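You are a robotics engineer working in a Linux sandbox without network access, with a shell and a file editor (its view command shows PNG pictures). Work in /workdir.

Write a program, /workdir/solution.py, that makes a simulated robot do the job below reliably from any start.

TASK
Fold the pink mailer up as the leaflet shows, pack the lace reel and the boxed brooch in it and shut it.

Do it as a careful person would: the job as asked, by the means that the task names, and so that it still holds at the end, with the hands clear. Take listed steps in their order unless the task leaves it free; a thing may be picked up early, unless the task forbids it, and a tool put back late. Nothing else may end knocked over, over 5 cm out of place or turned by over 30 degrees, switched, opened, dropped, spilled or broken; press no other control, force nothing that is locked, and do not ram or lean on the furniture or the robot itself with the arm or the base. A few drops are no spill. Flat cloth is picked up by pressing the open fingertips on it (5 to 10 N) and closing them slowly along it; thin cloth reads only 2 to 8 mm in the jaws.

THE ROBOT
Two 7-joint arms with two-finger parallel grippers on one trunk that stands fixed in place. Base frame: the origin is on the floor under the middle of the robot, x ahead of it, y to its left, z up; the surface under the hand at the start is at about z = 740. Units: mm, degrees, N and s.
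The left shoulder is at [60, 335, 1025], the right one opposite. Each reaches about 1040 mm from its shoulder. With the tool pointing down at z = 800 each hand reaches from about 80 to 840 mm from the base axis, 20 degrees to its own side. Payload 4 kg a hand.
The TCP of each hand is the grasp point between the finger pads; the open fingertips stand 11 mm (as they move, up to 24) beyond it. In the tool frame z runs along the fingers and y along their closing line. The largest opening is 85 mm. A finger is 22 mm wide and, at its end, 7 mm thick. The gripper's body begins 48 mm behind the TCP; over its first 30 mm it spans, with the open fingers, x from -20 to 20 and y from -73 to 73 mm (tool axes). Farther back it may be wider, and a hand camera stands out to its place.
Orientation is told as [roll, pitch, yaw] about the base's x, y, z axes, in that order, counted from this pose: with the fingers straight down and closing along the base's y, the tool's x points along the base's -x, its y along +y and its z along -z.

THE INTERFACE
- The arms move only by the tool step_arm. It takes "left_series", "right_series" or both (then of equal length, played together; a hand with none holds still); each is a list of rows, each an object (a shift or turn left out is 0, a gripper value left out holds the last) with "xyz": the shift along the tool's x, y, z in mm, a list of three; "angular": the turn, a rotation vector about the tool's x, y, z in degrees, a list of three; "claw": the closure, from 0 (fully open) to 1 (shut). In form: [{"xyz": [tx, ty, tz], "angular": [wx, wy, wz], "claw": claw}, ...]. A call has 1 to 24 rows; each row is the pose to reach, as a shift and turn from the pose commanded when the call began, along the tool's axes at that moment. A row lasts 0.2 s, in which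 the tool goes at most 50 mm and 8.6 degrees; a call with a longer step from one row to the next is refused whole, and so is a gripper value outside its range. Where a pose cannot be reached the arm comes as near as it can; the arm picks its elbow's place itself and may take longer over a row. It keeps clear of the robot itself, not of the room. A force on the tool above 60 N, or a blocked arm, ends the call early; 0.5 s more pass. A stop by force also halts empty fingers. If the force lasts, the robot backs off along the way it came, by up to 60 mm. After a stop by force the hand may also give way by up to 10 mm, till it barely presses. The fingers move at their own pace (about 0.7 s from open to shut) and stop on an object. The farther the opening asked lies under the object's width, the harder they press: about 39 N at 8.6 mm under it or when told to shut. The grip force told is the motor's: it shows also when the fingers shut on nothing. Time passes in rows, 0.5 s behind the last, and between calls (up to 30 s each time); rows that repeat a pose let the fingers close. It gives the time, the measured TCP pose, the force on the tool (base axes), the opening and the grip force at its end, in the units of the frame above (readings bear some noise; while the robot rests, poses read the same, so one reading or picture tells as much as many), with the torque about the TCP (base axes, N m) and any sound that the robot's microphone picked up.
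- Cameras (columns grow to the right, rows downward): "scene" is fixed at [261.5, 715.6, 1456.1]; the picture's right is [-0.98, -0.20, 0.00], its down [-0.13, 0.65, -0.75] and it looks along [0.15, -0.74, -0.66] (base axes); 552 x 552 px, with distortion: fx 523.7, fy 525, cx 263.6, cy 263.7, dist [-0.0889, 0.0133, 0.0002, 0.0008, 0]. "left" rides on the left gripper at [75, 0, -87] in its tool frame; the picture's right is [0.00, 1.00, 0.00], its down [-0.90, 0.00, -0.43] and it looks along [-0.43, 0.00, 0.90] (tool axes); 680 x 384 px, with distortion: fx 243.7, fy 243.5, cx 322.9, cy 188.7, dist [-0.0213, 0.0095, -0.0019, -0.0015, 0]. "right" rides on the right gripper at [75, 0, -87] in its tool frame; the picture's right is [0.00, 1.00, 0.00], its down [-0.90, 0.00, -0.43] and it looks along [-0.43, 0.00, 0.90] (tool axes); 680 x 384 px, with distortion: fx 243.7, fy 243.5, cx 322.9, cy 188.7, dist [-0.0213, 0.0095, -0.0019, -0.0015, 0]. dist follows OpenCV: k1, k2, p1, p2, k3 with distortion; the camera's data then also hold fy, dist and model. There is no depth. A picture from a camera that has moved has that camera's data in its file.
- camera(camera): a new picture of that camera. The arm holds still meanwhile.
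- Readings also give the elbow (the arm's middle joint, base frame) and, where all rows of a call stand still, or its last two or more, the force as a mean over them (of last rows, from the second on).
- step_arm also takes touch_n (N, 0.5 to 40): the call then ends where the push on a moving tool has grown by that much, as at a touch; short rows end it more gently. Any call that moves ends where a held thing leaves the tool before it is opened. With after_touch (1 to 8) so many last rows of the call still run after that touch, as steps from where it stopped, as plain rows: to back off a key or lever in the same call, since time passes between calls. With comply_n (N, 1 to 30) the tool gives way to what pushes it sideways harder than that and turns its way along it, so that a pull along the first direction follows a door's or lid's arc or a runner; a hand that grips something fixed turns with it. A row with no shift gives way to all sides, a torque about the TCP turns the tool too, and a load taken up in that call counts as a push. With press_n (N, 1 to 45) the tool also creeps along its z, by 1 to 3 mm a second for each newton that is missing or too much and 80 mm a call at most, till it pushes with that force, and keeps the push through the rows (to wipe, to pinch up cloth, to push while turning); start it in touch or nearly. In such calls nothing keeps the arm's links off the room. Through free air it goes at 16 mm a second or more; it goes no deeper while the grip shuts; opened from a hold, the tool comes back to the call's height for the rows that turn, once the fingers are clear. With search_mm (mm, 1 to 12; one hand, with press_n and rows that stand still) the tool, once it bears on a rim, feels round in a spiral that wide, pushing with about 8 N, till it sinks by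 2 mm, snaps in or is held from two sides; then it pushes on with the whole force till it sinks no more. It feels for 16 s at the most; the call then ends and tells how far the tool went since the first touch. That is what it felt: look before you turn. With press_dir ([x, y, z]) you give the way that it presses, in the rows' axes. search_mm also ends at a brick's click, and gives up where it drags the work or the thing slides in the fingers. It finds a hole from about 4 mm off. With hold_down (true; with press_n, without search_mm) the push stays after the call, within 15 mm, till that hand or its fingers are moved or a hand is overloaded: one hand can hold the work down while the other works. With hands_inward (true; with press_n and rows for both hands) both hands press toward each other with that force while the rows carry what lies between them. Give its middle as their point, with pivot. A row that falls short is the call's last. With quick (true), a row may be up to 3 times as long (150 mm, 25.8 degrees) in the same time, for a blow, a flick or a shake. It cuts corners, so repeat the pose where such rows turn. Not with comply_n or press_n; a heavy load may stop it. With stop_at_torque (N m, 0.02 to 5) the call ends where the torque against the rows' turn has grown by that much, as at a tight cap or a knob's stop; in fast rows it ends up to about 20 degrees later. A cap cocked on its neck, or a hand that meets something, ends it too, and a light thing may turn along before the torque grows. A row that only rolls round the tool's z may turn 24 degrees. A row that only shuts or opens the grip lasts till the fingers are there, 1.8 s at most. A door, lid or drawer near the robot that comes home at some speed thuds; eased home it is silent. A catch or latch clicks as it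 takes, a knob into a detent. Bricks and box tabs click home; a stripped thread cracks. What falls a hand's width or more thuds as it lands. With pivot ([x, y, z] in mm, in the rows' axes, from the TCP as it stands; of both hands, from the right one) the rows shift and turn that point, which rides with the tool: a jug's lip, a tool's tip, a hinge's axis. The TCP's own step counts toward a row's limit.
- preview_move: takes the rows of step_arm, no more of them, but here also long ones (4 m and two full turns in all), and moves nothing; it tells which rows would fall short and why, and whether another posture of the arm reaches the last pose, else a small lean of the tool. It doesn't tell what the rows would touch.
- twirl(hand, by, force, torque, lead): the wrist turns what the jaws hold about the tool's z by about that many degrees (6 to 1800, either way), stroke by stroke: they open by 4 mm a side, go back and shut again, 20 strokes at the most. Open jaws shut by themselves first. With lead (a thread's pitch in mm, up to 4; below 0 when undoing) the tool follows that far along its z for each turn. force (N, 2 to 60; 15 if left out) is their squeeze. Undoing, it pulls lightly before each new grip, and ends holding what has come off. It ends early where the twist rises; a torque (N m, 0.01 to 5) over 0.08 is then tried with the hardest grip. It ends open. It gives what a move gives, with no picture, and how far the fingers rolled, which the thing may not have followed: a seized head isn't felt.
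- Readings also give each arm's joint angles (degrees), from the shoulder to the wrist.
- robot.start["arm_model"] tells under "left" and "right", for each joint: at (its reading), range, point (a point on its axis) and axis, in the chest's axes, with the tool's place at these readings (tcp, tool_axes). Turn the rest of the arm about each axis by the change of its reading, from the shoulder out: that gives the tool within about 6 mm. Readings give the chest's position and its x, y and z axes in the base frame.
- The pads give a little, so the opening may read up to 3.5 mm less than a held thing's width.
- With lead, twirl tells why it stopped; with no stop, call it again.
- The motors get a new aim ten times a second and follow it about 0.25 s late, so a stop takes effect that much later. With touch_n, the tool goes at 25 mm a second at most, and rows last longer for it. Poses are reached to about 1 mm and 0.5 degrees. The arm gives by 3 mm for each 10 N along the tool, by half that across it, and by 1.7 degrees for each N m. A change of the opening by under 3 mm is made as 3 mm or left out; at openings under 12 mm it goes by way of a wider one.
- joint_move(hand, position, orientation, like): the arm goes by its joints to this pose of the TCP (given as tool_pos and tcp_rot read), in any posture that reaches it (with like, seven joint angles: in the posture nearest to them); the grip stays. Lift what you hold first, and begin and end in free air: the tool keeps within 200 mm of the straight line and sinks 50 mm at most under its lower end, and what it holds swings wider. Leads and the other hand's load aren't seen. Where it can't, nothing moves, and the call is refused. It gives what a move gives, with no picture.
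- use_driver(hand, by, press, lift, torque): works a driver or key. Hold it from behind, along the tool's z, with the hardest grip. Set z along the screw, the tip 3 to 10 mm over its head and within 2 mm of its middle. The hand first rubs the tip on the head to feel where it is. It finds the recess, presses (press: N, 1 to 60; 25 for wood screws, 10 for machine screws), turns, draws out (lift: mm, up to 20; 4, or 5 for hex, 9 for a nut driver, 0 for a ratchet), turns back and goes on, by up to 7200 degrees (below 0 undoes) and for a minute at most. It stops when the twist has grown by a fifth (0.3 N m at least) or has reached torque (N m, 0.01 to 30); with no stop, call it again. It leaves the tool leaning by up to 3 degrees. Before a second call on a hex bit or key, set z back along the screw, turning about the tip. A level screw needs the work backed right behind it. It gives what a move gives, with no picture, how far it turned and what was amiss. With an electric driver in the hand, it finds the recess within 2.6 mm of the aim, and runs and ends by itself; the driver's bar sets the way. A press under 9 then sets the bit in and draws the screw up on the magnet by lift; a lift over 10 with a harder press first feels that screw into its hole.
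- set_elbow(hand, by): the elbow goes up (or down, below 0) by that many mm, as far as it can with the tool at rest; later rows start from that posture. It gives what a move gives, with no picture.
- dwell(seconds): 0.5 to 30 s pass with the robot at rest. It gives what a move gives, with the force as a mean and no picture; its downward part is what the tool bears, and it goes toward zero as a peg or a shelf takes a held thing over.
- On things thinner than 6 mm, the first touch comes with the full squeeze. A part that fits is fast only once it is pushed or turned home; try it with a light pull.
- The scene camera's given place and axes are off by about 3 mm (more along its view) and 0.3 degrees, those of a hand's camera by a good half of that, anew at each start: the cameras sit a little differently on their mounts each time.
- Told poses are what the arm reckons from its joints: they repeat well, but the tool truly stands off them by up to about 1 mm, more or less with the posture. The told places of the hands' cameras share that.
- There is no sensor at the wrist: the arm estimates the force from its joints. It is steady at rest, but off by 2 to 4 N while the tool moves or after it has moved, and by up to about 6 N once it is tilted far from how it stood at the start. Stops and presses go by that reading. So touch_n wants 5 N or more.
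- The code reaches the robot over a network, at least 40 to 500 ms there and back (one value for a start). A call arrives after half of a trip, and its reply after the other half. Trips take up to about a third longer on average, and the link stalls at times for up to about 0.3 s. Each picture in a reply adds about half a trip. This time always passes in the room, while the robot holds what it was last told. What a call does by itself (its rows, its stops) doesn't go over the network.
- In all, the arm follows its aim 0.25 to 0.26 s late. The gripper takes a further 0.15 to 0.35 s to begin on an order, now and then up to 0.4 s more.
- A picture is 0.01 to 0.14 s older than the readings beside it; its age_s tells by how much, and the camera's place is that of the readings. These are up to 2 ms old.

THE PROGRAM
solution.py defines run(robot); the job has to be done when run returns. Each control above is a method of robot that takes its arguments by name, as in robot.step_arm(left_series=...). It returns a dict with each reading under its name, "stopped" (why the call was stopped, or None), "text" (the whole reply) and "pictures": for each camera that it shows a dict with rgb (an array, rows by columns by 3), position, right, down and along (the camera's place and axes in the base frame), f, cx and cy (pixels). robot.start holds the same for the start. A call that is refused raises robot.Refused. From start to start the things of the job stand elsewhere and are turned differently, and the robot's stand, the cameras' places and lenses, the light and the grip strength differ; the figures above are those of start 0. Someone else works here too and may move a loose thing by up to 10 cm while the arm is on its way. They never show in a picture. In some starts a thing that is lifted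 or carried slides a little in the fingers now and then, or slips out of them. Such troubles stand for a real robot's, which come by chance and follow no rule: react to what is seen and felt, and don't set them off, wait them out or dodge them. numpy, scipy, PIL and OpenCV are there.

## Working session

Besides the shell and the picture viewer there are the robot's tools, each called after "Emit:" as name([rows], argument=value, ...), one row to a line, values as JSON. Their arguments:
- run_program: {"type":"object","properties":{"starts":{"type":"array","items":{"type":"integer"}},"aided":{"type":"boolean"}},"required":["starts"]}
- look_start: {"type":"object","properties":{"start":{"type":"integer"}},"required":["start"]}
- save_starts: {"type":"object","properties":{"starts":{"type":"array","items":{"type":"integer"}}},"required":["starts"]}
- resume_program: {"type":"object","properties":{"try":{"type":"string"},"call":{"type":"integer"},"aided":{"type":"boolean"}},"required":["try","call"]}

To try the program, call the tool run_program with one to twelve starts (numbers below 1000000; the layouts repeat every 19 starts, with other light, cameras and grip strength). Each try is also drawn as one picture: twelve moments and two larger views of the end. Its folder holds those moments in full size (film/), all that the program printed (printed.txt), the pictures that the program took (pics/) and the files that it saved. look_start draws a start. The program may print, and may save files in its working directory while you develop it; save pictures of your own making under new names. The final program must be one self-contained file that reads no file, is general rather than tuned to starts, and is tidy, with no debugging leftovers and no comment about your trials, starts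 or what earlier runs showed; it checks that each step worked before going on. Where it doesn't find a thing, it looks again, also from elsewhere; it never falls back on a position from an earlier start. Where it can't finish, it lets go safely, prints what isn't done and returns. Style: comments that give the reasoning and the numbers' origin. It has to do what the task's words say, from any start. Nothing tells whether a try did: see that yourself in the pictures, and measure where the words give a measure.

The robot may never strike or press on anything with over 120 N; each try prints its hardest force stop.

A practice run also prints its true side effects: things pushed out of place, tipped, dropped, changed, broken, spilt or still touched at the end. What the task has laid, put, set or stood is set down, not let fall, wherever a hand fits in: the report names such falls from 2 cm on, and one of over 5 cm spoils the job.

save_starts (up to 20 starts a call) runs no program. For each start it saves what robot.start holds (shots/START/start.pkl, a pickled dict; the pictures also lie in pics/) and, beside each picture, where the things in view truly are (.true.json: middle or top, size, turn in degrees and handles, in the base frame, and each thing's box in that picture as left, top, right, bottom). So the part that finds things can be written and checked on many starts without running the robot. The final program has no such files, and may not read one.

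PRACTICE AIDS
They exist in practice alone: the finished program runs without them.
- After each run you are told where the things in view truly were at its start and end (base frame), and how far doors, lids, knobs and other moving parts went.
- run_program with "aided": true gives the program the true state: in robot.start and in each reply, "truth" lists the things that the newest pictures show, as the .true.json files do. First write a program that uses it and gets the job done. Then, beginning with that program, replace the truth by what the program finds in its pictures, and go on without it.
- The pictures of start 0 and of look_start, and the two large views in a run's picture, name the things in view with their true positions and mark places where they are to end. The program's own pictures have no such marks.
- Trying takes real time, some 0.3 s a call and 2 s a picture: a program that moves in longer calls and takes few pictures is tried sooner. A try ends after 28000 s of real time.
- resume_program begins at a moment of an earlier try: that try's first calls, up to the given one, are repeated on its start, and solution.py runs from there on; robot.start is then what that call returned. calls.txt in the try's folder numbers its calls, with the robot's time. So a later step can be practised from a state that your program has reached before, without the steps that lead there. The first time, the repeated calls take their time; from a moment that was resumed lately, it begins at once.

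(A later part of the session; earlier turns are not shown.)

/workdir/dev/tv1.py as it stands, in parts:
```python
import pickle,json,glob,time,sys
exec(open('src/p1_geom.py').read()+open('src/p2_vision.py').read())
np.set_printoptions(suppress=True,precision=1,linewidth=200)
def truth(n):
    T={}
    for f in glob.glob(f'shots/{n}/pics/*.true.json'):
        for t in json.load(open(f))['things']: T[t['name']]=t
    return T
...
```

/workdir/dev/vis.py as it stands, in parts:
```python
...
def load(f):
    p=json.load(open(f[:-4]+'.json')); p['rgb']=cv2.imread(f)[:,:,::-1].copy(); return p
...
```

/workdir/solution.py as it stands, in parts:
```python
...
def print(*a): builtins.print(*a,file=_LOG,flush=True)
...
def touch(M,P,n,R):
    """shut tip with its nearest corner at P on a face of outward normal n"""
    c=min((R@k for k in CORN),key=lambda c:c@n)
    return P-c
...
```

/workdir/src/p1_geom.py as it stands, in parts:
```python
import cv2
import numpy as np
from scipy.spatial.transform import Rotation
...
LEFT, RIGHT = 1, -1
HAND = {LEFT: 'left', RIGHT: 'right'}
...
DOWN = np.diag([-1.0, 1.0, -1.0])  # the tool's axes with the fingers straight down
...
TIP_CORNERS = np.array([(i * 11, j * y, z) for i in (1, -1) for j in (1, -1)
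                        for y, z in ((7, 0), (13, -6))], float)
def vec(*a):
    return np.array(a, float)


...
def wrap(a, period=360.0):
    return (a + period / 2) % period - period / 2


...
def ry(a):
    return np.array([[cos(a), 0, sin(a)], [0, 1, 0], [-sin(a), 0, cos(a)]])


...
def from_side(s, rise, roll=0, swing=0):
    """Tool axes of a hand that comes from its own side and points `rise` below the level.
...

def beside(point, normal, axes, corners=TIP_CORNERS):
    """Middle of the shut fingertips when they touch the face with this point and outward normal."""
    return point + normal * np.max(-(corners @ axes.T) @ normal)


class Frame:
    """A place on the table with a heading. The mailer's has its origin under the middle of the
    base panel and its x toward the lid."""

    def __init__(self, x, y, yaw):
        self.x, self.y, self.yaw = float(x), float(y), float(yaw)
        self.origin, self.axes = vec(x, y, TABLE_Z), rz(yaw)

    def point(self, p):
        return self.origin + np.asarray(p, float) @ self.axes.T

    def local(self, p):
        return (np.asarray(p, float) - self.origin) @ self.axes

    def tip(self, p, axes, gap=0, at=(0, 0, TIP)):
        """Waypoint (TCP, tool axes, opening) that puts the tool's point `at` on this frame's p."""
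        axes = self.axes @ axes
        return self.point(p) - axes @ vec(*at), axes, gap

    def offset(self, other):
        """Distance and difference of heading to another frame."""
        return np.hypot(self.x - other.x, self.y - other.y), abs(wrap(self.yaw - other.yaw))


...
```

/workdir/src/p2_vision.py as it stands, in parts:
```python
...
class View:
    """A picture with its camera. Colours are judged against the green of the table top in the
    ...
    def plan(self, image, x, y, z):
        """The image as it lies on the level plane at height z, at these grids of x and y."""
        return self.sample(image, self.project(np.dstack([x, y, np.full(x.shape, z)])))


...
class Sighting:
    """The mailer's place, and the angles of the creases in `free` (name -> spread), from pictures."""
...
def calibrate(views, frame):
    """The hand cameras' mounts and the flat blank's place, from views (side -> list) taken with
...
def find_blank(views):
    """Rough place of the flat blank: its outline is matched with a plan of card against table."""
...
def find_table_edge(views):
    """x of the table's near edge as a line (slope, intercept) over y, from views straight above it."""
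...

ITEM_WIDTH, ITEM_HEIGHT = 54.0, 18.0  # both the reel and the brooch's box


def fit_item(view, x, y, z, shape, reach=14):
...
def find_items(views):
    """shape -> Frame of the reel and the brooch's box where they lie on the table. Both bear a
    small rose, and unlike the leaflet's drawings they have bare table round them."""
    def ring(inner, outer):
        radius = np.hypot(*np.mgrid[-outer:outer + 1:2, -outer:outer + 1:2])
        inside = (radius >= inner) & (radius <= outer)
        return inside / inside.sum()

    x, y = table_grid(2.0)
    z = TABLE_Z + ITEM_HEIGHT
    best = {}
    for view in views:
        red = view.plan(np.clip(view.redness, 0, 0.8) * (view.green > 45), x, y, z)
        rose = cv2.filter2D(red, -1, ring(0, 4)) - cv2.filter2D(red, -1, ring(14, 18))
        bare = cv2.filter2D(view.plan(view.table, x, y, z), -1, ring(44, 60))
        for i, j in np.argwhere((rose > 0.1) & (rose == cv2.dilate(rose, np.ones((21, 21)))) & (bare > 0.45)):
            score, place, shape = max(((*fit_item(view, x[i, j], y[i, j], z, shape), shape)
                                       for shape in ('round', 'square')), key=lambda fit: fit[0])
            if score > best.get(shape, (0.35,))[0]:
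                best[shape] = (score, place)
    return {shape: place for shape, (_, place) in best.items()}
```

```bash
cd /workdir; python3 - <<'E'
s=open('src/p2_vision.py').read()
s=s.replace("""        for i, j in np.argwhere((rose > 0.1) & (rose == cv2.dilate(rose, np.ones((21, 21)))) & (bare > 0.45)):
""","""        card = cv2.filter2D(view.plan(view.pink, x, y, z), -1, ring(34, 40))
        peak = (rose > 0.1) & (rose == cv2.dilate(rose, np.ones((21, 21))))
        for i, j in np.argwhere(peak & (bare > 0.3) & (card < 0.3)):
""").replace("best.get(shape, (0.35,))","best.get(shape, (ITEM_SCORE,))").replace("""# both the reel and the brooch's box
""","""# both the reel and the brooch's box
ITEM_SCORE = 0.55                     # their outlines score 0.65 to 0.9, anything else under 0.45
""")
open('src/p2_vision.py','w').write(s)
s=open('src/p1_geom.py').read()
s=s.replace("import cv2\n","import re\n\nimport cv2\n")
s=s.replace('''class Frame:''','''def wrist_room(s, waypoint):
    """Distance of the wrist's centre (309.5 mm behind the TCP) from the shoulder. The elbow's
    range doesn't let it under 243 mm."""
    return np.linalg.norm(waypoint[0] - 309.5 * waypoint[1][:, 2] - vec(60, s * 335, 1025))


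class Frame:''')
s=s.replace('''    def offset(self, other):''','''    def touch(self, p, normal, axes):
        """Waypoint with the shut fingertips against the face through p with this outward normal."""
        return self.tip(beside(vec(*p), vec(*normal), axes), axes)

    def shifted(self, x, y, yaw=0):
        return Frame(*self.point((x, y, 0))[:2], self.yaw + yaw)

    def offset(self, other):''')
s=s.replace("def beside(point, normal, axes, corners=TIP_CORNERS):","def beside(point, normal, axes):").replace("np.max(-(corners @ axes.T) @ normal)","np.max(-(TIP_CORNERS @ axes.T) @ normal)")
open('src/p1_geom.py','w').write(s)
E
cat > src/p3_arms.py <<'E'

# ---------------------------------------------------------------------------------------------
# Arms
# ---------------------------------------------------------------------------------------------

class Failed(Exception):
    """A step didn't work and can't be put right."""


class Slipped(Exception):
    """The thing being carried has left the jaws."""


class Arms:
    """Moves by absolute waypoints (TCP, tool axes, opening); a None in one keeps the last value."""

    def __init__(self, robot):
        self.robot, self.now = robot, robot.start
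        self.aim = {s: self.pose(s) for s in HAND}  # the commanded poses, which rows count from
        self.mounts = {s: np.zeros(6) for s in HAND}
        self.clicks = 0

    def pose(self, s):
        turn = Rotation.from_euler('xyz', self.now[HAND[s] + '_tcp_rot'], degrees=True)
        return vec(*self.now[HAND[s] + '_tool_pos']), turn.as_matrix() @ DOWN

    def force(self, s):
        return vec(*self.now[HAND[s] + '_force'])

    def gap(self, s):
        return self.now[HAND[s] + '_finger_gap']

    def settle(self, s):
        """In free air the measured pose is the commanded one."""
        self.aim[s] = self.pose(s)

    def note(self, reply):
        self.now = reply
        self.clicks += str(reply.get('heard', '')).count('click')

    def view(self, s):
        return View(self.robot.camera(camera=HAND[s])['pictures'][HAND[s]], self.mounts[s])

    def wait(self, seconds):
        self.note(self.robot.dwell(seconds=seconds))

    def grip(self, s, gap):
        """In a call of its own, so that the fingers are there before the arm goes on."""
        self.move({s: [(None, None, gap)] * 2})

    def press(self, s, newtons, rows=3, hold=True):
        """Bear straight down; with hold the push stays while the other hand works."""
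        position, axes = self.aim[s]
        self.play({s: [(position, axes, None)] * rows}, press_n=newtons, hold_down=hold,
                  press_dir=(axes.T @ vec(0, 0, -1)).tolist())
        position, axes = self.pose(s)
        self.aim[s] = position - vec(0, 0, newtons / 3), axes  # the arm gives 3 mm for 10 N

    def move(self, paths, mm=45, deg=8.4, **options):
        """Play each hand's waypoints together, leg by leg, at most mm and deg to a row of 0.2 s.
        Returns False if a touch ended the move."""
        rows = {s: [] for s in paths}
        last = dict(self.aim)
        for k in range(max(map(len, paths.values()))):
            legs, count = {}, 1
            for s, path in paths.items():
                position, axes, gap = path[min(k, len(path) - 1)]
                position = last[s][0] if position is None else position
                axes = last[s][1] if axes is None else axes
                shift, turn = position - last[s][0], Rotation.from_matrix(last[s][1].T @ axes).as_rotvec()
                legs[s], last[s] = (*last[s], shift, turn, gap), (position, axes)
                size = max(np.linalg.norm(shift) / mm, np.degrees(np.linalg.norm(turn)) / deg)
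                count = max(count, int(np.ceil(size - 1e-6)))
            for s, (position, axes, shift, turn, gap) in legs.items():
                rows[s] += [(position + f * shift, axes @ Rotation.from_rotvec(f * turn).as_matrix(), gap)
                            for f in np.arange(1, count + 1) / count]
        return self.play(rows, **options)

    def play(self, rows, carrying=False, **options):
        for first in range(0, max(map(len, rows.values())), 24):
            series = {}
            for s, path in rows.items():
                origin, start = self.aim[s]
                series[HAND[s] + '_series'] = [
                    {'xyz': ((position - origin) @ start).tolist(),
                     'angular': Rotation.from_matrix(start.T @ axes).as_rotvec(degrees=True).tolist(),
                     **({} if gap is None else {'claw': float(np.clip(1 - gap / 85, 0, 1))})}
                    for position, axes, gap in path[first:first + 24]]
                self.aim[s] = path[first:first + 24][-1][:2]
            self.note(self.robot.step_arm(**series, **options))
            stopped = self.now['stopped']
            if stopped:
                for s in rows:
                    self.settle(s)
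                if 'held thing' in stopped and carrying:
                    raise Slipped
                if 'held thing' in stopped:  # only a flap that has passed between the jaws
                    row = re.search(r'row (\d+)', stopped)
                    first += int(row.group(1)) - 1 if row else 0
                    return self.move({s: path[first:] for s, path in rows.items()}, **options)
                if 'touch_n' in options:
                    return False
                raise Failed('a move was stopped: ' + stopped)
            if 'press_n' not in options and any(np.linalg.norm(self.pose(s)[0] - self.aim[s][0]) > 25 for s in rows):
                raise Failed('a hand did not get where it was sent')
        return True

    def take_posture(self, s, waypoint, joints):
        position, axes, _ = waypoint
        turn = Rotation.from_matrix(axes @ DOWN.T).as_euler('xyz', degrees=True)
        self.note(self.robot.joint_move(hand=HAND[s], position=position.tolist(),
                                        orientation=turn.tolist(), like=list(joints)))
        self.settle(s)

E
cat > src/p4_job.py <<'E'

# ---------------------------------------------------------------------------------------------
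# The job
#
# A crease gives at about 0.16 N m and springs back to 0.52 (at once) or 0.59 (held for a few
# seconds) of the angle that it was bent to; friction lets it rest up to 14 degrees below that.
# So flaps that have to stay square by themselves are bent to 160 or 170 degrees. The mailer weighs
# next to nothing: one hand always holds it down while the other folds.
# ---------------------------------------------------------------------------------------------

UP = (0, 0, 1)
POSTURE = (-10, 22, -42, 85, 18, 80, 144)  # the elbow up and outside; the arms mirror each other
PIVOT = 45         # x of the centre of the smallest circle round the blank (radius 235)
OVERHANG_X = 84    # base's middle behind the table's edge: the front wall overhangs by 30 mm
ROOM = 258         # wanted wrist_room


class Job:
    def __init__(self, robot):
        self.arms = Arms(robot)
        self.start_views = [View(picture) for picture in robot.start['pictures'].values()]
        self.frame = None      # the mailer's place
        self.angles = {}       # its creases, as last seen or expected
        self.edge = None       # the table's near edge
        self.items = {}        # shape -> Frame
        self.lifter = RIGHT    # the hand that lifts the front edge; the other one holds

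    # -- Looking --------------------------------------------------------------------------------

    def sight(self, sides, free=None, spread=(10, 10, 5)):
        """Update the mailer's place and the free creases from these hands' cameras."""
        seen = Sighting([self.arms.view(s) for s in sides], self.frame, self.angles, free, spread)
        if seen.support < 60:
            raise Failed('the mailer is not seen where it should be')
        self.frame, self.angles = seen.frame, seen.angles
        return seen

    def survey(self):
        """Find the blank, the table's edge and the two things."""
        arms = self.arms
        views, blank = list(self.start_views), None
        for x, y in ((430, 200), (520, 330), (370, 300), (560, 150)):
            # Pitched back, the cameras look almost straight down and see the edge too.
            posts = {s: (vec(x, s * y, 1030), ry(15) @ DOWN, 85) for s in HAND}
            flipped = [s for s in HAND if arms.now[HAND[s] + '_joint angles'][6] < 0]
            arms.move({s: [(vec(x, arms.pose(s)[0][1], 1030), None, 85) if s in flipped else posts[s]] for s in HAND})
            for s in flipped:  # from that posture the last joint would run into its stop
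                arms.take_posture(s, posts[s], POSTURE)
            above = [arms.view(s) for s in HAND]
            views += above
            blank = find_blank(above) or find_blank(views)
            self.edge = find_table_edge(above) if self.edge is None else self.edge
            self.items = {**self.items, **find_items(above)}
            if len(self.items) < 2:
                self.items = {**find_items(self.start_views), **self.items}
            if blank and self.edge is not None and len(self.items) == 2:
                self.frame = Sighting(above, blank, {}).frame
                return
        raise Failed('the blank, the table edge, the reel or the brooch was not found')

    # -- Bringing the blank to the table's edge ---------------------------------------------------

    @staticmethod
    def corner(frame, sx, sy, clearance, z):
        """Waypoint with the upright fingertips in the notch between an ear and a side wall."""
        axes = frame.axes.T @ DOWN
        half = (TIP_CORNERS[::2] @ axes.T).max(0)
        return frame.tip((sx * (53 + half[0] + clearance), sy * (128 + half[1] + clearance), z), axes)

    def plan_stroke(self, goal):
        """(corners by side, frames to pass) of the stroke that turns the blank nearest to the goal.

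        Two fingers in opposite notches cage the blank. It is first slid to where it can turn
        clear of the things and with both fingers over the table, and then turned."""
        turning = goal.shifted(PIVOT + 30, 0)
        yaw = wrap(self.frame.yaw - goal.yaw)

        def between(a, b):
            count = int(max(a.offset(b)[0] / 22, a.offset(b)[1] / 6)) + 1
            return [Frame(a.x + f * (b.x - a.x), a.y + f * (b.y - a.y), a.yaw + f * wrap(b.yaw - a.yaw))
                    .shifted(-PIVOT, 0) for f in np.arange(1, count + 1) / count]

        def possible(corners, frames):
            for frame in frames:
                at = {s: self.corner(frame, *corners[s], 1.5, 0) for s in HAND}
                if at[LEFT][0][1] - at[RIGHT][0][1] < 100 or any(
                        wrist_room(s, at[s]) < ROOM or at[s][0][0] < np.polyval(self.edge, at[s][0][1]) + 8
                        for s in HAND):
                    return False
            return True

        start = self.frame.shifted(PIVOT, 0)
        via = turning.shifted(0, 0, yaw) if abs(yaw) > 12 else start
        for left in np.linspace(0, yaw, int(abs(yaw) / 3) + 2)[:-1]:
            end = turning.shifted(0, 0, left) if left else goal.shifted(PIVOT, 0)
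            frames = between(start, via) + between(via, end)
            for sx, sy in ((-self.lifter, 1), (self.lifter, 1), (1, -1), (-1, -1)):
                corners = {LEFT: (sx, sy), RIGHT: (-sx, -sy)}
                if possible(corners, [self.frame] + frames):
                    return corners, frames
        raise Failed('the hands cannot reach round the blank')

    def sight_blank(self):
        """Look at the flat blank with both cameras, and search for it if it has been moved."""
        views = {s: self.arms.view(s) for s in HAND}
        both = list(views.values())
        guesses = [self.frame] + [frame for frame in [find_blank(both)] if frame]
        seen = max((Sighting(both, frame, {}) for frame in guesses), key=lambda seen: seen.support)
        if seen.support < 150:
            self.survey()
        else:
            self.frame = seen.frame
        return views

    def place_blank(self):
        """Slide the blank between the two things, with its front wall over the table's edge:
        card this thin can't be got hold of on the bare top."""
        arms = self.arms
        ys = np.arange(-200, 201, 2.0)
        room = np.min([np.abs(ys - item.y) for item in self.items.values()], 0)
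        y = ys[np.argmax(np.minimum(room, 320) - 0.2 * np.abs(ys))]
        self.lifter = RIGHT if y > 0 else LEFT  # the far hand, which has room for its wrist
        # The blank trails the fingers by about 5 mm.
        goal = Frame(np.polyval(self.edge, y) + OVERHANG_X, y, -np.degrees(np.arctan(self.edge[0])))
        for _ in range(8):
            corners, frames = self.plan_stroke(goal.shifted(-3, 0))
            before = self.frame
            arms.move({s: [self.corner(before, *corners[s], 9, 110)] for s in HAND})
            self.sight_blank()
            if self.frame.offset(before)[0] > 15 or self.frame.offset(before)[1] > 6:
                continue
            corners, frames = self.plan_stroke(goal.shifted(-3, 0))
            stops = [(self.frame, 9, 60), (self.frame, 9, 8), (self.frame, 9, -0.5), (self.frame, 5, -0.5),
                     (self.frame, 1.5, -0.5), *[(frame, 1.5, -0.5) for frame in frames],
                     (frames[-1], 1.5, -0.5), (frames[-1], 9, 0), (frames[-1], 9, 30), (frames[-1], 9, 150)]
            arms.move({s: [self.corner(f, *corners[s], clearance, z) for f, clearance, z in stops] for s in HAND})
            self.frame = frames[-1]
            views = self.sight_blank()
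            x, y, _ = goal.local(self.frame.origin)
            if abs(x) < 8 and abs(y) < 15 and self.frame.offset(goal)[1] < 5:
                return self.calibrate_cameras(views)
        raise Failed('the blank could not be brought to the table edge')

    def calibrate_cameras(self, views):
        """The folds need the mailer's place to about 1.5 mm; a camera's mount alone is off by more."""
        arms = self.arms
        arms.move({s: [self.frame.tip((20, s * 170, 130), from_side(s, 50))] for s in HAND})
        mounts, frame, support = calibrate({s: [views[s], arms.view(s)] for s in HAND}, self.frame)
        if support < 400:
            raise Failed('the blank is not seen well enough')
        arms.mounts, self.frame = mounts, frame

E
cat > dev/harness.py <<'E'

# ======================= development harness (not part of the final program) =======================
import pickle, sys, traceback, time as _time, base64
np.set_printoptions(suppress=True, precision=1, linewidth=250)
_LOG = open('log.txt', 'w')
def log(*a): print(*a, file=_LOG, flush=True)
TRUTH, RECORD = {}, []
SHORT = {'front':'fw','back':'bw','lid':'l','tuck':'tf','back ear':'be','front ear':'fe','wing':'lw','outer':'ow','top':'wt','inner':'iw'}
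def short(n): return SHORT[n] if isinstance(n,str) else ('l' if n[1]>0 else 'r')+SHORT[n[0]]
def true_angles(): return {''.join(w[0] for w in n.split()[2:]): t['now'] for n, t in TRUTH.items() if 'now' in t}
def true_pose():
    m = TRUTH.get('pink mailer')
    return None if not m else vec(m['centre'][0], m['centre'][1], wrap(m['yaw'] + 90))
class Spy:
    def __init__(s, robot, n0): s.r, s.start, s.Refused, s.n, s.arms, s.prev = robot, robot.start, robot.Refused, n0, None, {}; s.see(robot.start)
    def see(s, o):
        for t in o.get('truth') or []: TRUTH[t['name']] = t
    def __getattr__(s, name):
        def call(**kw):
            o = getattr(s.r, name)(**kw); s.n += 1; s.see(o)
            fr = [f for f in traceback.extract_stack()[:-1] if f.name not in ('move','play','view','<listcomp>','<dictcomp>','sight','wait','grip','press','call')][-1]
            if name == 'camera':
                RECORD.append((s.n, kw['camera'], {k: dict(v) for k, v in TRUTH.items()})); return o
            A = true_angles(); ch = ' '.join('%s=%.0f' % (k, v) for k, v in sorted(A.items()) if abs(v - s.prev.get(k, 0)) >= 1.5)
            s.prev.update({k: v for k, v in A.items() if abs(v - s.prev.get(k, 0)) >= 1.5})
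            txt = ''
            for h in HAND:
                if HAND[h] + '_series' in kw or name != 'step_arm':
                    e = np.linalg.norm(vec(*o[HAND[h] + '_tool_pos']) - s.arms.aim[h][0])
                    txt += ' %s F%s e%.0f g%.0f' % (HAND[h][0], np.round(o[HAND[h] + '_force']).astype(int), e, o[HAND[h] + '_finger_gap'])
                    if wrist_room(h, s.arms.aim[h]) < 256: txt += ' NEAR'
            m = TRUTH.get('pink mailer'); tp = true_pose()
            log('%d t%.0f %s:%d%s' % (s.n, o['time'], fr.name[:12], fr.lineno, txt), '' if tp is None else '[%d %d %d t%d]' % (*tp, m.get('tilt', 0)), ch,
                ('HEARD %s' % o['heard']) if o.get('heard') else '', ('STOP %s' % o['stopped'][:80]) if o.get('stopped') else '')
            return o
        return call
def describe(job, seen):
    tp, A = true_pose(), true_angles(); f = seen.frame
    e = vec(f.x, f.y, f.yaw) - (0 if tp is None else tp); e[2] = wrap(e[2])
    log('   sight', e, '+-', vec(*[seen.spread[k] for k in ('x','y','yaw')]), 'n%d' % seen.support,
        ' '.join('%s %.0f(%.0f)' % (short(k), seen.angles[k], A.get(short(k), np.nan)) for k in seen.spread if k not in ('x','y','yaw')))
_sight = Job.sight
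def sight(self, *a, **k):
    RECORD.append(('sight', (self.frame.x, self.frame.y, self.frame.yaw), dict(self.angles), a, k, dict(self.arms.mounts)))
    seen = _sight(self, *a, **k); describe(self, seen); return seen
Job.sight = sight
def state(job):
    F = lambda f: f and (f.x, f.y, f.yaw)
    d = {k: v for k, v in job.__dict__.items() if k not in ('arms', 'start_views', 'frame', 'items')}
    return dict(d, frame=F(job.frame), items={k: F(v) for k, v in job.items.items()}, aim=dict(job.arms.aim), mounts=job.arms.mounts, clicks=job.arms.clicks)
def restore(job, d):
    d = dict(d); job.arms.aim, job.arms.mounts, job.arms.clicks = d.pop('aim'), d.pop('mounts'), d.pop('clicks')
    job.frame = Frame(*d.pop('frame')); job.items = {k: Frame(*v) for k, v in d.pop('items').items()}; job.__dict__.update(d)
def run(robot):
    spy = Spy(robot, FIRST_CALL); job = Job(spy); spy.arms = job.arms; STATES = {}
    if STATE: restore(job, pickle.loads(base64.b64decode(STATE)))
    try:
        for name in RUN_STEPS:
            STATES[name] = (spy.n, pickle.dumps(state(job), 2)); pickle.dump(STATES, open('states.pkl', 'wb'))
            getattr(job, name)()
            tp = true_pose(); f = job.frame
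            log('== %s done; call %d; frame %s err %s' % (name, spy.n, vec(f.x, f.y, f.yaw), None if tp is None else vec(f.x, f.y, f.yaw) - tp))
            if name == 'survey': log('   edge', job.edge * (57, 1), {k: vec(v.x, v.y, v.yaw) for k, v in job.items.items()})
            if name == 'place_blank': log('   mounts', job.arms.mounts, 'lifter', job.lifter)
        STATES['end'] = (spy.n, pickle.dumps(state(job), 2)); pickle.dump(STATES, open('states.pkl', 'wb'))
        log('ALL DONE', ' '.join('%s=%.0f' % kv for kv in sorted(true_angles().items())))
    except Exception:
        log(traceback.format_exc()[-700:]); print('FAILED', sys.exc_info()[1])
    pickle.dump(RECORD, open('record.pkl', 'wb'))
E
cat > dev/build.py <<'E'
"""build.py steps(comma list | a..b) [run_dir state_name] [+extra.py]   or   build.py final"""
import sys,glob,pickle,base64,re
args=[a for a in sys.argv[1:] if not a.startswith('+')]; extra=''.join(open(a[1:]).read() for a in sys.argv[1:] if a.startswith('+'))
src=''.join(open(f).read() for f in sorted(glob.glob('/workdir/src/p*.py')))
if args[0]=='final':
    open('/workdir/solution.py','w').write(src.rstrip()+'\n'); sys.exit()
steps=args[0].split(',')
if '..' in args[0]:
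    order=re.findall(r'\(Job\.(\w+),',src); a,b=args[0].split('..'); steps=order[order.index(a) if a else 0:order.index(b)+1 if b else None]
n,st=0,None
if len(args)>1:
    d=glob.glob('/workdir/runs/%s*'%args[1])[0]; S=pickle.load(open(d+'/states.pkl','rb')); n,st=S[args[2] if len(args)>2 else steps[0] if steps[0] in S else 'end']
    st=base64.b64encode(st).decode(); print('resume',d.split('/')[-1],'call',n)
open('/workdir/solution.py','w').write(src+open('/workdir/dev/harness.py').read()+extra+'\nRUN_STEPS=%r\nFIRST_CALL=%d\nSTATE=%r\n'%(steps,n,st))
print(steps)
E
cat > dev/tp.py <<'E'
__name__='x'; exec(open('dev/tv1.py').read()); exec(open('src/p3_arms.py').read()+open('src/p4_job.py').read())
EDGE=[230,280,230,330,380,280,330,330,280,230,330,330,280,330,380,330,230,230,280]
for n in range(19):
    T=truth(n); m=T['pink mailer']; j=Job.__new__(Job); j.frame=Frame(*m['centre'][:2],m['yaw']+90); j.edge=vec(0,EDGE[n])
    it=[T[k]['centre'][1] for k in ('lace reel','boxed brooch')]
    ys = np.arange(-200, 201, 2.0); room = np.min([np.abs(ys - y) for y in it], 0); y = ys[np.argmax(np.minimum(room, 320) - 0.2 * np.abs(ys))]
    j.lifter=RIGHT if y>0 else LEFT; goal=Frame(EDGE[n]+81,y,0); out=[]
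    for k in range(5):
        try: c,fr=j.plan_stroke(goal)
        except Failed: out.append('FAIL'); break
        j.frame=fr[-1]; out.append('%s n%d yaw%.0f'%(c[LEFT],len(fr),j.frame.yaw))
        if j.frame.offset(goal)[0]<1: break
    print(n,y,j.lifter,out)
E
python3 dev/tp.py
```

```text
0 -4.0 1 ['(-1, 1) n5 yaw0']
1 -26.0 1 ['(-1, 1) n7 yaw0']
2 -54.0 1 ['(-1, 1) n14 yaw0']
3 36.0 -1 ['(1, 1) n3 yaw0']
4 -154.0 1 ['(1, 1) n10 yaw0']
5 4.0 -1 ['(1, 1) n11 yaw0']
6 -46.0 1 ['(-1, 1) n8 yaw0']
7 -106.0 1 ['(1, -1) n9 yaw88', '(1, 1) n16 yaw0']
8 -88.0 1 ['(-1, 1) n13 yaw0']
9 -90.0 1 ['(-1, 1) n6 yaw0']
10 -42.0 1 ['(-1, 1) n4 yaw0']
11 72.0 -1 ['(1, 1) n5 yaw0']
12 -118.0 1 ['(-1, 1) n5 yaw0']
13 -64.0 1 ['(-1, 1) n9 yaw0']
14 18.0 -1 ['(1, 1) n9 yaw0']
15 -136.0 1 ['(-1, 1) n5 yaw0']
16 30.0 -1 ['(1, 1) n4 yaw0']
17 -114.0 1 ['(-1, 1) n7 yaw0']
18 0.0 1 ['(-1, 1) n7 yaw0']
```

```bash
cd /workdir
python3 dev/build.py survey,place_blank
```

```text
['survey', 'place_blank']
```

Emit:
run_program(starts=[7,2,14,15], aided=true)

```text
start 7: the program ran to its end; ended at 46 s after 20 calls; force stops 1, the hardest at 60 N; side effects: none; picture: runs/052_start7/film.png
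truly, at the start (base frame, mm): pink mailer middle [546.0, -148.0, 741.0], turned 36.0 degrees; lace reel middle [450.0, 214.0, 749.0], turned 71.0 degrees; pink mailer inside top [544.0, -145.0, 743.0], turned 36.0 degrees; boxed brooch middle [515.0, -442.0, 749.0], turned 169.0 degrees; pink mailer left front ear middle [512.0, -274.0, 741.0], turned to -0.0 degrees (shut 90.0, open 0.0); pink mailer left inner wall middle [398.0, -257.0, 741.0], turned to -0.0 degrees (shut 90.0, open 0.0); pink mailer tuck flap middle [402.0, 47.0, 741.0], turned to -0.0 degrees (shut 90.0, open 0.0); pink mailer right lid wing middle [525.0, 41.0, 741.0], turned to 0.0 degrees (shut 90.0, open 0.0); pink mailer left wall top middle [425.0, -237.0, 741.0], turned to -0.0 degrees (shut 90.0, open 0.0); pink mailer lid middle [448.0, -15.0, 741.0], turned to -0.0 degrees (shut 90.0, open 0.0); pink mailer left outer wall middle [454.0, -216.0, 741.0], turned to -0.0 degrees (shut 90.0, open 0.0); pink mailer right back ear middle [580.0, -21.0, 741.0], turned to 0.0 degrees (shut 90.0, open 0.0); pink mailer back wall middle [497.0, -81.0, 741.0], turned to -0.0 degrees (shut 90.0, open 0.0); pink mailer left lid wing middle [372.0, -72.0, 741.0], turned to 0.0 degrees (shut 90.0, open 0.0); pink mailer front wall middle [595.0, -214.0, 741.0], turned to 0.0 degrees (shut 90.0, open 0.0); pink mailer left back ear middle [415.0, -143.0, 741.0], turned to 0.0 degrees (shut 90.0, open 0.0)
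truly, at the end (base frame, mm): pink mailer middle [489.0, -151.0, 742.0], turned -2.0 degrees; lace reel middle [450.0, 214.0, 749.0], turned 71.0 degrees; pink mailer inside top [489.0, -147.0, 743.0], turned -2.0 degrees; boxed brooch middle [515.0, -442.0, 749.0], turned 169.0 degrees; pink mailer left back ear middle [389.0, -66.0, 742.0], turned to 0.0 degrees (shut 90.0, open 0.0); pink mailer right front ear middle [589.0, -235.0, 742.0], turned to 0.1 degrees (shut 90.0, open 0.0); pink mailer left wall top middle [339.0, -146.0, 742.0], turned to -0.1 degrees (shut 90.0, open 0.0); pink mailer right wall top middle [639.0, -155.0, 742.0], turned to -0.1 degrees (shut 90.0, open 0.0); pink mailer right outer wall middle [604.0, -154.0, 742.0], turned to 0.0 degrees (shut 90.0, open 0.0); pink mailer left outer wall middle [374.0, -147.0, 742.0], turned to 0.0 degrees (shut 90.0, open 0.0); pink mailer left inner wall middle [305.0, -145.0, 741.0], turned to 0.0 degrees (shut 90.0, open 0.0); pink mailer right inner wall middle [672.0, -157.0, 742.0], turned to 0.2 degrees (shut 90.0, open 0.0); pink mailer left lid wing middle [399.0, 17.0, 742.0], turned to 0.0 degrees (shut 90.0, open 0.0); pink mailer back wall middle [491.0, -68.0, 742.0], turned to 0.0 degrees (shut 90.0, open 0.0); pink mailer front wall middle [486.0, -233.0, 742.0], turned to 0.0 degrees (shut 90.0, open 0.0); pink mailer right back ear middle [594.0, -72.0, 742.0], turned to 0.0 degrees (shut 90.0, open 0.0)
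truly, parts that move: pink mailer left front ear turns from 90 (shut) to 0 (open) degrees: -0 at the start, -0 to -0 on the way, 0 at the end; pink mailer left inner wall turns from 90 (shut) to 0 (open) degrees: -0 at the start, -0 to -0 on the way, 0 at the end; pink mailer tuck flap turns from 90 (shut) to 0 (open) degrees: -0 at the start, -0 to -0 on the way, -0 at the end; pink mailer right lid wing turns from 90 (shut) to 0 (open) degrees: 0 at the start, 0 to 0 on the way, 0 at the end; pink mailer left wall top turns from 90 (shut) to 0 (open) degrees: -0 at the start, -0.1 to -0 on the way, -0.1 at the end; pink mailer lid turns from 90 (shut) to 0 (open) degrees: -0 at the start, -0 to -0 on the way, -0 at the end; pink mailer left outer wall turns from 90 (shut) to 0 (open) degrees: -0 at the start, -0 to -0 on the way, 0 at the end; pink mailer right back ear turns from 90 (shut) to 0 (open) degrees: 0 at the start, 0 to 0.1 on the way, 0 at the end
FAILED a move was stopped: stopped in row 6 (left hand): the force on the tool passed its limit at 60 N (the readings are from after the stop); the commanded pose is now the measured one

start 2: the program ran to its end; ended at 31 s after 10 calls; force stops 0; side effects: none; picture: runs/052_start2/film.png
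truly, at the start (base frame, mm): pink mailer middle [392.0, 73.0, 741.0], turned -138.0 degrees; lace reel middle [313.0, 259.0, 749.0], turned 170.0 degrees; pink mailer inside top [395.0, 70.0, 743.0], turned -138.0 degrees; boxed brooch middle [352.0, -366.0, 749.0], turned -66.0 degrees; pink mailer left inner wall middle [528.0, 197.0, 741.0], turned to -0.0 degrees (shut 90.0, open 0.0); pink mailer tuck flap middle [556.0, -106.0, 741.0], turned to -0.0 degrees (shut 90.0, open 0.0); pink mailer left wall top middle [503.0, 174.0, 741.0], turned to -0.0 degrees (shut 90.0, open 0.0); pink mailer right lid wing middle [433.0, -113.0, 741.0], turned to 0.0 degrees (shut 90.0, open 0.0); pink mailer lid middle [503.0, -49.0, 741.0], turned to -0.0 degrees (shut 90.0, open 0.0); pink mailer left front ear middle [413.0, 202.0, 741.0], turned to -0.0 degrees (shut 90.0, open 0.0); pink mailer left outer wall middle [477.0, 150.0, 741.0], turned to -0.0 degrees (shut 90.0, open 0.0); mailer leaflet middle [737.0, -5.0, 873.0], turned -94.0 degrees; pink mailer left lid wing middle [573.0, 16.0, 741.0], turned to 0.0 degrees (shut 90.0, open 0.0); pink mailer back wall middle [449.0, 11.0, 741.0], turned to -0.0 degrees (shut 90.0, open 0.0); pink mailer right back ear middle [372.0, -57.0, 741.0], turned to 0.0 degrees (shut 90.0, open 0.0); pink mailer left back ear middle [523.0, 82.0, 741.0], turned to 0.0 degrees (shut 90.0, open 0.0)
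truly, at the end (base frame, mm): pink mailer middle [392.0, 73.0, 741.0], turned -138.0 degrees; lace reel middle [313.0, 259.0, 749.0], turned 170.0 degrees; pink mailer inside top [395.0, 70.0, 743.0], turned -138.0 degrees; boxed brooch middle [352.0, -366.0, 749.0], turned -66.0 degrees; pink mailer left front ear middle [413.0, 202.0, 741.0], turned to -0.0 degrees (shut 90.0, open 0.0); pink mailer front wall middle [337.0, 133.0, 741.0], turned to 0.0 degrees (shut 90.0, open 0.0); pink mailer left wall top middle [503.0, 174.0, 741.0], turned to -0.0 degrees (shut 90.0, open 0.0); pink mailer left outer wall middle [477.0, 150.0, 741.0], turned to -0.0 degrees (shut 90.0, open 0.0); pink mailer left inner wall middle [528.0, 197.0, 741.0], turned to -0.0 degrees (shut 90.0, open 0.0); pink mailer right lid wing middle [433.0, -113.0, 741.0], turned to 0.0 degrees (shut 90.0, open 0.0); pink mailer right back ear middle [372.0, -57.0, 741.0], turned to 0.0 degrees (shut 90.0, open 0.0); pink mailer right front ear middle [262.0, 63.0, 741.0], turned to -0.0 degrees (shut 90.0, open 0.0); pink mailer left back ear middle [523.0, 82.0, 741.0], turned to 0.0 degrees (shut 90.0, open 0.0); pink mailer tuck flap middle [556.0, -106.0, 741.0], turned to -0.0 degrees (shut 90.0, open 0.0); pink mailer right inner wall middle [257.0, -52.0, 741.0], turned to -0.0 degrees (shut 90.0, open 0.0); pink mailer lid middle [503.0, -49.0, 741.0], turned to -0.0 degrees (shut 90.0, open 0.0)
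truly, parts that move: pink mailer left inner wall turns from 90 (shut) to 0 (open) degrees: -0 at the start, -0 to -0 on the way, -0 at the end; pink mailer tuck flap turns from 90 (shut) to 0 (open) degrees: -0 at the start, -0 to -0 on the way, -0 at the end; pink mailer left wall top turns from 90 (shut) to 0 (open) degrees: -0 at the start, -0 to -0 on the way, -0 at the end; pink mailer right lid wing turns from 90 (shut) to 0 (open) degrees: 0 at the start, 0 to 0 on the way, 0 at the end; pink mailer lid turns from 90 (shut) to 0 (open) degrees: -0 at the start, -0 to -0 on the way, -0 at the end; pink mailer left front ear turns from 90 (shut) to 0 (open) degrees: -0 at the start, -0 to -0 on the way, -0 at the end; pink mailer left outer wall turns from 90 (shut) to 0 (open) degrees: -0 at the start, -0 to -0 on the way, -0 at the end; pink mailer left lid wing turns from 90 (shut) to 0 (open) degrees: 0 at the start, 0 to 0 on the way, 0 at the end
FAILED the hands cannot reach round the blank

start 14: the program ran to its end; ended at 17 s after 12 calls; force stops 0; side effects: none; picture: runs/052_start14/film.png
truly, at the start (base frame, mm): pink mailer middle [547.0, -11.0, 741.0], turned -58.0 degrees; lace reel middle [544.0, 324.0, 749.0], turned 21.0 degrees; pink mailer inside top [550.0, -9.0, 743.0], turned -58.0 degrees; boxed brooch middle [564.0, -288.0, 749.0], turned 7.0 degrees; pink mailer left inner wall middle [451.0, 145.0, 741.0], turned to -0.0 degrees (shut 90.0, open 0.0); pink mailer left wall top middle [468.0, 116.0, 741.0], turned to -0.0 degrees (shut 90.0, open 0.0); pink mailer left back ear middle [563.0, 119.0, 741.0], turned to 0.0 degrees (shut 90.0, open 0.0); pink mailer left outer wall middle [487.0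, 87.0, 741.0], turned to -0.0 degrees (shut 90.0, open 0.0); pink mailer right front ear middle [531.0, -142.0, 741.0], turned to -0.0 degrees (shut 90.0, open 0.0); pink mailer left lid wing middle [637.0, 156.0, 741.0], turned to 0.0 degrees (shut 90.0, open 0.0); pink mailer right outer wall middle [607.0, -109.0, 741.0], turned to -0.0 degrees (shut 90.0, open 0.0); pink mailer right wall top middle [625.0, -139.0, 741.0], turned to -0.0 degrees (shut 90.0, open 0.0); pink mailer left front ear middle [424.0, 33.0, 741.0], turned to -0.0 degrees (shut 90.0, open 0.0); pink mailer right inner wall middle [643.0, -168.0, 741.0], turned to -0.0 degrees (shut 90.0, open 0.0); pink mailer front wall middle [477.0, -55.0, 741.0], turned to 0.0 degrees (shut 90.0, open 0.0); pink mailer back wall middle [618.0, 32.0, 741.0], turned to -0.0 degrees (shut 90.0, open 0.0)
truly, at the end (base frame, mm): pink mailer middle [469.0, 12.0, 742.0], turned -88.0 degrees; lace reel middle [544.0, 324.0, 749.0], turned 21.0 degrees; pink mailer inside top [473.0, 12.0, 743.0], turned -88.0 degrees; boxed brooch middle [564.0, -288.0, 749.0], turned 7.0 degrees; pink mailer left inner wall middle [463.0, 195.0, 742.0], turned to 0.0 degrees (shut 90.0, open 0.0); pink mailer right inner wall middle [475.0, -172.0, 742.0], turned to 0.0 degrees (shut 90.0, open 0.0); pink mailer left wall top middle [464.0, 161.0, 742.0], turned to 0.0 degrees (shut 90.0, open 0.0); pink mailer right wall top middle [474.0, -138.0, 742.0], turned to 0.0 degrees (shut 90.0, open 0.0); pink mailer left outer wall middle [465.0, 126.0, 742.0], turned to -0.0 degrees (shut 90.0, open 0.0); pink mailer right outer wall middle [473.0, -103.0, 742.0], turned to 0.0 degrees (shut 90.0, open 0.0); pink mailer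 left back ear middle [547.0, 117.0, 742.0], turned to 0.0 degrees (shut 90.0, open 0.0); pink mailer right back ear middle [554.0, -88.0, 742.0], turned to 0.0 degrees (shut 90.0, open 0.0); pink mailer left front ear middle [384.0, 111.0, 742.0], turned to 0.0 degrees (shut 90.0, open 0.0); pink mailer right front ear middle [391.0, -94.0, 742.0], turned to 0.0 degrees (shut 90.0, open 0.0); pink mailer left lid wing middle [630.0, 112.0, 742.0], turned to 0.0 degrees (shut 90.0, open 0.0); pink mailer right lid wing middle [637.0, -78.0, 742.0], turned to 0.0 degrees (shut 90.0, open 0.0)
truly, parts that move: pink mailer left inner wall turns from 90 (shut) to 0 (open) degrees: -0 at the start, -0 to -0 on the way, 0 at the end; pink mailer left wall top turns from 90 (shut) to 0 (open) degrees: -0 at the start, -0 to -0 on the way, 0 at the end; pink mailer left back ear turns from 90 (shut) to 0 (open) degrees: 0 at the start, 0 to 0 on the way, 0 at the end; pink mailer left outer wall turns from 90 (shut) to 0 (open) degrees: -0 at the start, -0 to -0 on the way, -0 at the end; pink mailer right front ear turns from 90 (shut) to 0 (open) degrees: -0 at the start, -0 to -0 on the way, 0 at the end; pink mailer left lid wing turns from 90 (shut) to 0 (open) degrees: 0 at the start, 0 to 0 on the way, 0 at the end; pink mailer right outer wall turns from 90 (shut) to 0 (open) degrees: -0 at the start, -0 to -0 on the way, 0 at the end; pink mailer right wall top turns from 90 (shut) to 0 (open) degrees: -0 at the start, -0 to -0 on the way, 0 at the end

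start 15: the program ran to its end; ended at 33 s after 13 calls; force stops 0; side effects: none; picture: runs/052_start15/film.png
truly, at the start (base frame, mm): pink mailer middle [471.0, -109.0, 741.0], turned -88.0 degrees; lace reel middle [468.0, 169.0, 749.0], turned -29.0 degrees; pink mailer inside top [475.0, -109.0, 743.0], turned -88.0 degrees; boxed brooch middle [509.0, -442.0, 749.0], turned -168.0 degrees; pink mailer left inner wall middle [465.0, 75.0, 741.0], turned to -0.0 degrees (shut 90.0, open 0.0); pink mailer left wall top middle [466.0, 41.0, 741.0], turned to -0.0 degrees (shut 90.0, open 0.0); pink mailer left outer wall middle [467.0, 6.0, 741.0], turned to -0.0 degrees (shut 90.0, open 0.0); pink mailer left front ear middle [386.0, -9.0, 741.0], turned to -0.0 degrees (shut 90.0, open 0.0); pink mailer left back ear middle [549.0, -3.0, 741.0], turned to 0.0 degrees (shut 90.0, open 0.0); pink mailer right inner wall middle [478.0, -292.0, 741.0], turned to -0.0 degrees (shut 90.0, open 0.0); pink mailer right wall top middle [477.0, -259.0, 741.0], turned to -0.0 degrees (shut 90.0, open 0.0); pink mailer front wall middle [389.0, -112.0, 741.0], turned to 0.0 degrees (shut 90.0, open 0.0); pink mailer left lid wing middle [632.0, -8.0, 741.0], turned to 0.0 degrees (shut 90.0, open 0.0); pink mailer back wall middle [554.0, -106.0, 741.0], turned to -0.0 degrees (shut 90.0, open 0.0); pink mailer right outer wall middle [476.0, -224.0, 741.0], turned to -0.0 degrees (shut 90.0, open 0.0); pink mailer right back ear middle [557.0, -208.0, 741.0], turned to 0.0 degrees (shut 90.0, open 0.0)
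truly, at the end (base frame, mm): pink mailer middle [415.0, -136.0, 742.0], turned -92.0 degrees; pink mailer inside top [419.0, -137.0, 743.0], turned -92.0 degrees; boxed brooch middle [509.0, -442.0, 749.0], turned -168.0 degrees; pink mailer left inner wall middle [422.0, 47.0, 742.0], turned to 0.0 degrees (shut 90.0, open 0.0); pink mailer right inner wall middle [409.0, -320.0, 742.0], turned to 0.0 degrees (shut 90.0, open 0.0); pink mailer right wall top middle [410.0, -286.0, 742.0], turned to 0.0 degrees (shut 90.0, open 0.0); pink mailer left wall top middle [421.0, 13.0, 742.0], turned to 0.0 degrees (shut 90.0, open 0.0); pink mailer right outer wall middle [411.0, -251.0, 742.0], turned to -0.0 degrees (shut 90.0, open 0.0); pink mailer left outer wall middle [420.0, -22.0, 742.0], turned to 0.0 degrees (shut 90.0, open 0.0); pink mailer right back ear middle [493.0, -242.0, 742.0], turned to 0.1 degrees (shut 90.0, open 0.0); pink mailer left back ear middle [501.0, -37.0, 742.0], turned to 0.0 degrees (shut 90.0, open 0.0); pink mailer right front ear middle [330.0, -236.0, 742.0], turned to 0.0 degrees (shut 90.0, open 0.0); pink mailer left front ear middle [338.0, -31.0, 742.0], turned to 0.0 degrees (shut 90.0, open 0.0); pink mailer right lid wing middle [576.0, -238.0, 742.0], turned to 0.0 degrees (shut 90.0, open 0.0); pink mailer left lid wing middle [583.0, -48.0, 742.0], turned to 0.0 degrees (shut 90.0, open 0.0); pink mailer back wall middle [499.0, -140.0, 741.0], turned to -0.0 degrees (shut 90.0, open 0.0)
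truly, parts that move: pink mailer left inner wall turns from 90 (shut) to 0 (open) degrees: -0 at the start, -0 to -0 on the way, 0 at the end; pink mailer left wall top turns from 90 (shut) to 0 (open) degrees: -0 at the start, -0 to -0 on the way, 0 at the end; pink mailer left outer wall turns from 90 (shut) to 0 (open) degrees: -0 at the start, -0 to -0 on the way, 0 at the end; pink mailer left front ear turns from 90 (shut) to 0 (open) degrees: -0 at the start, -0 to -0 on the way, 0 at the end; pink mailer left back ear turns from 90 (shut) to 0 (open) degrees: 0 at the start, 0 to 0 on the way, 0 at the end; pink mailer right inner wall turns from 90 (shut) to 0 (open) degrees: -0 at the start, -0 to -0 on the way, 0 at the end; pink mailer right wall top turns from 90 (shut) to 0 (open) degrees: -0 at the start, -0 to -0 on the way, 0 at the end; pink mailer front wall turns from 90 (shut) to 0 (open) degrees: 0 at the start, 0 to 0 on the way, -0 at the end
```

```bash
cd /workdir; for d in $(ls -d runs/* | tail -4); do echo $d; cut -c1-200 $d/log.txt; done
```

```text
runs/052_start14
1 t1 survey:598 l F[2 1 0] e0 g85 r F[-1  0  1] e1 g85 [547 -11 32 t0]   
== survey done; call 3; frame [546.  -14.4  31.3] err [-1.  -3.4 -0.7]
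   edge [  0.1 382. ] {'round': array([543., 316.,   0.]), 'square': array([ 562., -291.,    7.])}
4 t7 place_blank:680 l F[ 1 -1  1] e1 g0 r F[ 0 -1 -1] e0 g0 [547 -11 32 t0]   
7 t13 place_blank:688 l F[ 0  0 -1] e1 g0 r F[0 0 2] e1 g0 [469 12 2 t0]   
10 t17 calibrate_ca:699 l F[ 1  0 -2] e0 g0 r F[ 0 -1  1] e1 g0 [469 12 2 t0]   
== place_blank done; call 12; frame [469.8  10.7   2. ] err [ 0.8 -1.3  0. ]
   mounts {1: array([ 1.3,  1.5,  0.5, -0.1,  0.1,  0.1]), -1: array([ 0.2,  1.2, -2.2,  0. , -0.2,  0.3])} lifter -1
ALL DONE bw=0 fw=-0 lbe=0 lfe=0 liw=0 llw=0 low=-0 lwt=0 rbe=0 rfe=0 riw=0 rlw=0 row=0 rwt=0
runs/052_start15
1 t2 survey:598 l F[ 1 -1  1] e1 g85 r F[ 1  1 -1] e1 g85 [471 -109 2 t0]   
2 t17 take_posture:549 l F[0 0 0] e0 g85 r F[-1  1  1] e246 g85 [471 -109 2 t0]   
== survey done; call 4; frame [ 467.9 -107.4    2.2] err [-3.1  1.6  0.2]
   edge [  0.3 329.6] {'round': array([466., 169.,   0.]), 'square': array([ 505., -442.,   13.])}
5 t23 place_blank:680 l F[2 0 0] e1 g0 r F[-1  0 -1] e1 g0 [471 -109 2 t0]   
8 t28 place_blank:688 l F[ 1  0 -1] e1 g0 r F[-1  0 -1] e1 g0 [415 -136 -2 t0]   
11 t32 calibrate_ca:699 l F[ 1  1 -1] e1 g0 r F[1 0 1] e1 g0 [415 -136 -2 t0]   
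== place_blank done; call 13; frame [ 414.4 -135.8   -2.2] err [-0.6  0.2 -0.2]
   mounts {1: array([ 0.8,  0.5, -3.3, -0. ,  0.1,  0. ]), -1: array([-0.8,  2.6,  3. ,  0.1,  0. , -0.2])} lifter 1
ALL DONE bw=-0 fw=-0 lbe=0 lfe=0 liw=0 llw=0 low=0 lwt=0 rbe=0 rfe=0 riw=0 rlw=0 row=-0 rwt=0
runs/052_start2
1 t2 survey:598 l F[ 1 -2  0] e1 g85 r F[ 0 -2  0] e1 g85 [392 73 -48 t0]   
2 t18 take_posture:549 l F[ 1 -3  0] e108 g85 r F[0 0 0] e0 g85 [392 73 -48 t0]   
5 t24 survey:598 l F[ 0 -3  0] e1 g85 r F[ 1 -1 -1] e1 g85 [392 73 -48 t0]   
8 t29 survey:598 l F[ 1 -2  1] e1 g85 r F[1 0 0] e1 g85 [392 73 -48 t0]   
== survey done; call 10; frame [392.7  71.5 -47.4] err [ 0.7 -1.5  0.6]
   edge [  0.2 182.2] {'round': array([313., 260.,   0.]), 'square': array([ 352., -368.,   23.])}
Traceback (most recent call last):
  File "solution.py", line 764, in run
    getattr(job, name)()
    ~~~~~~~~~~~~~~~~~~^^
  File "solution.py", line 678, in place_blank
    corners, frames = self.plan_stroke(goal.shifted(-3, 0))
                      ~~~~~~~~~~~~~~~~^^^^^^^^^^^^^^^^^^^^^
  File "solution.py", line 653, in plan_stroke
    raise Failed('the hands cannot reach round the blank')
<run_path>.Failed: the hands cannot reach round the blank

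runs/052_start7
1 t1 survey:598 l F[ 1 -1  2] e1 g85 r F[0 0 0] e1 g85 [546 -148 126 t0]   
2 t17 take_posture:549 l F[0 0 1] e1 g85 r F[-1  0  1] e205 g85 [546 -148 126 t0]   
== survey done; call 4; frame [ 545.9 -146.6  126.5] err [-0.1  1.4  0.5]
   edge [ -0.  332.6] {'round': array([449., 215.,   0.]), 'square': array([ 515., -440.,  -11.])}
5 t24 place_blank:680 l F[-1  0  0] e1 g0 r F[0 0 0] e1 g0 [546 -148 126 t0]   
8 t31 place_blank:688 l F[1 1 1] e2 g0 r F[-1  0  0] e1 g0 [495 -127 99 t0]   
11 t34 place_blank:680 l F[0 3 0] e1 g0 r F[1 0 0] e1 g0 [495 -127 99 t0]   
14 t40 place_blank:688 l F[1 2 1] e12 g0 r F[ 0  0 -2] e2 g0 [489 -151 88 t0]   
17 t43 place_blank:680 l F[1 0 0] e12 g0 r F[-1 -1 -1] e2 g0 [489 -151 88 t0]   
20 t46 place_blank:688 l F[-2  2  3] e173 g0 r F[ 1  0 -1] e287 g0 [489 -151 88 t0]   STOP stopped in row 6 (left hand): the force on the tool passed its limit at 60 N (th
name)()
    ~~~~~~~~~~~~~~~~~~^^
  File "solution.py", line 688, in place_blank
    arms.move({s: [self.corner(f, *corners[s], clearance, z) for f, clearance, z in stops] for s in HAND})
    ~~~~~~~~~^^^^^^^^^^^^^^^^^^^^^^^^^^^^^^^^^^^^^^^^^^^^^^^^^^^^^^^^^^^^^^^^^^^^^^^^^^^^^^^^^^^^^^^^^^^^^
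  File "solution.py", line 515, in move
    return self.play(rows, **options)
           ~~~~~~~~~^^^^^^^^^^^^^^^^^
  File "solution.py", line 541, in play
    raise Failed('a move was stopped: ' + stopped)
<run_path>.Failed: a move was stopped: stopped in row 6 (left hand): the force on the tool passed its limit at 60 N (the readings are from after the stop); the commanded pose is now the measured one
```

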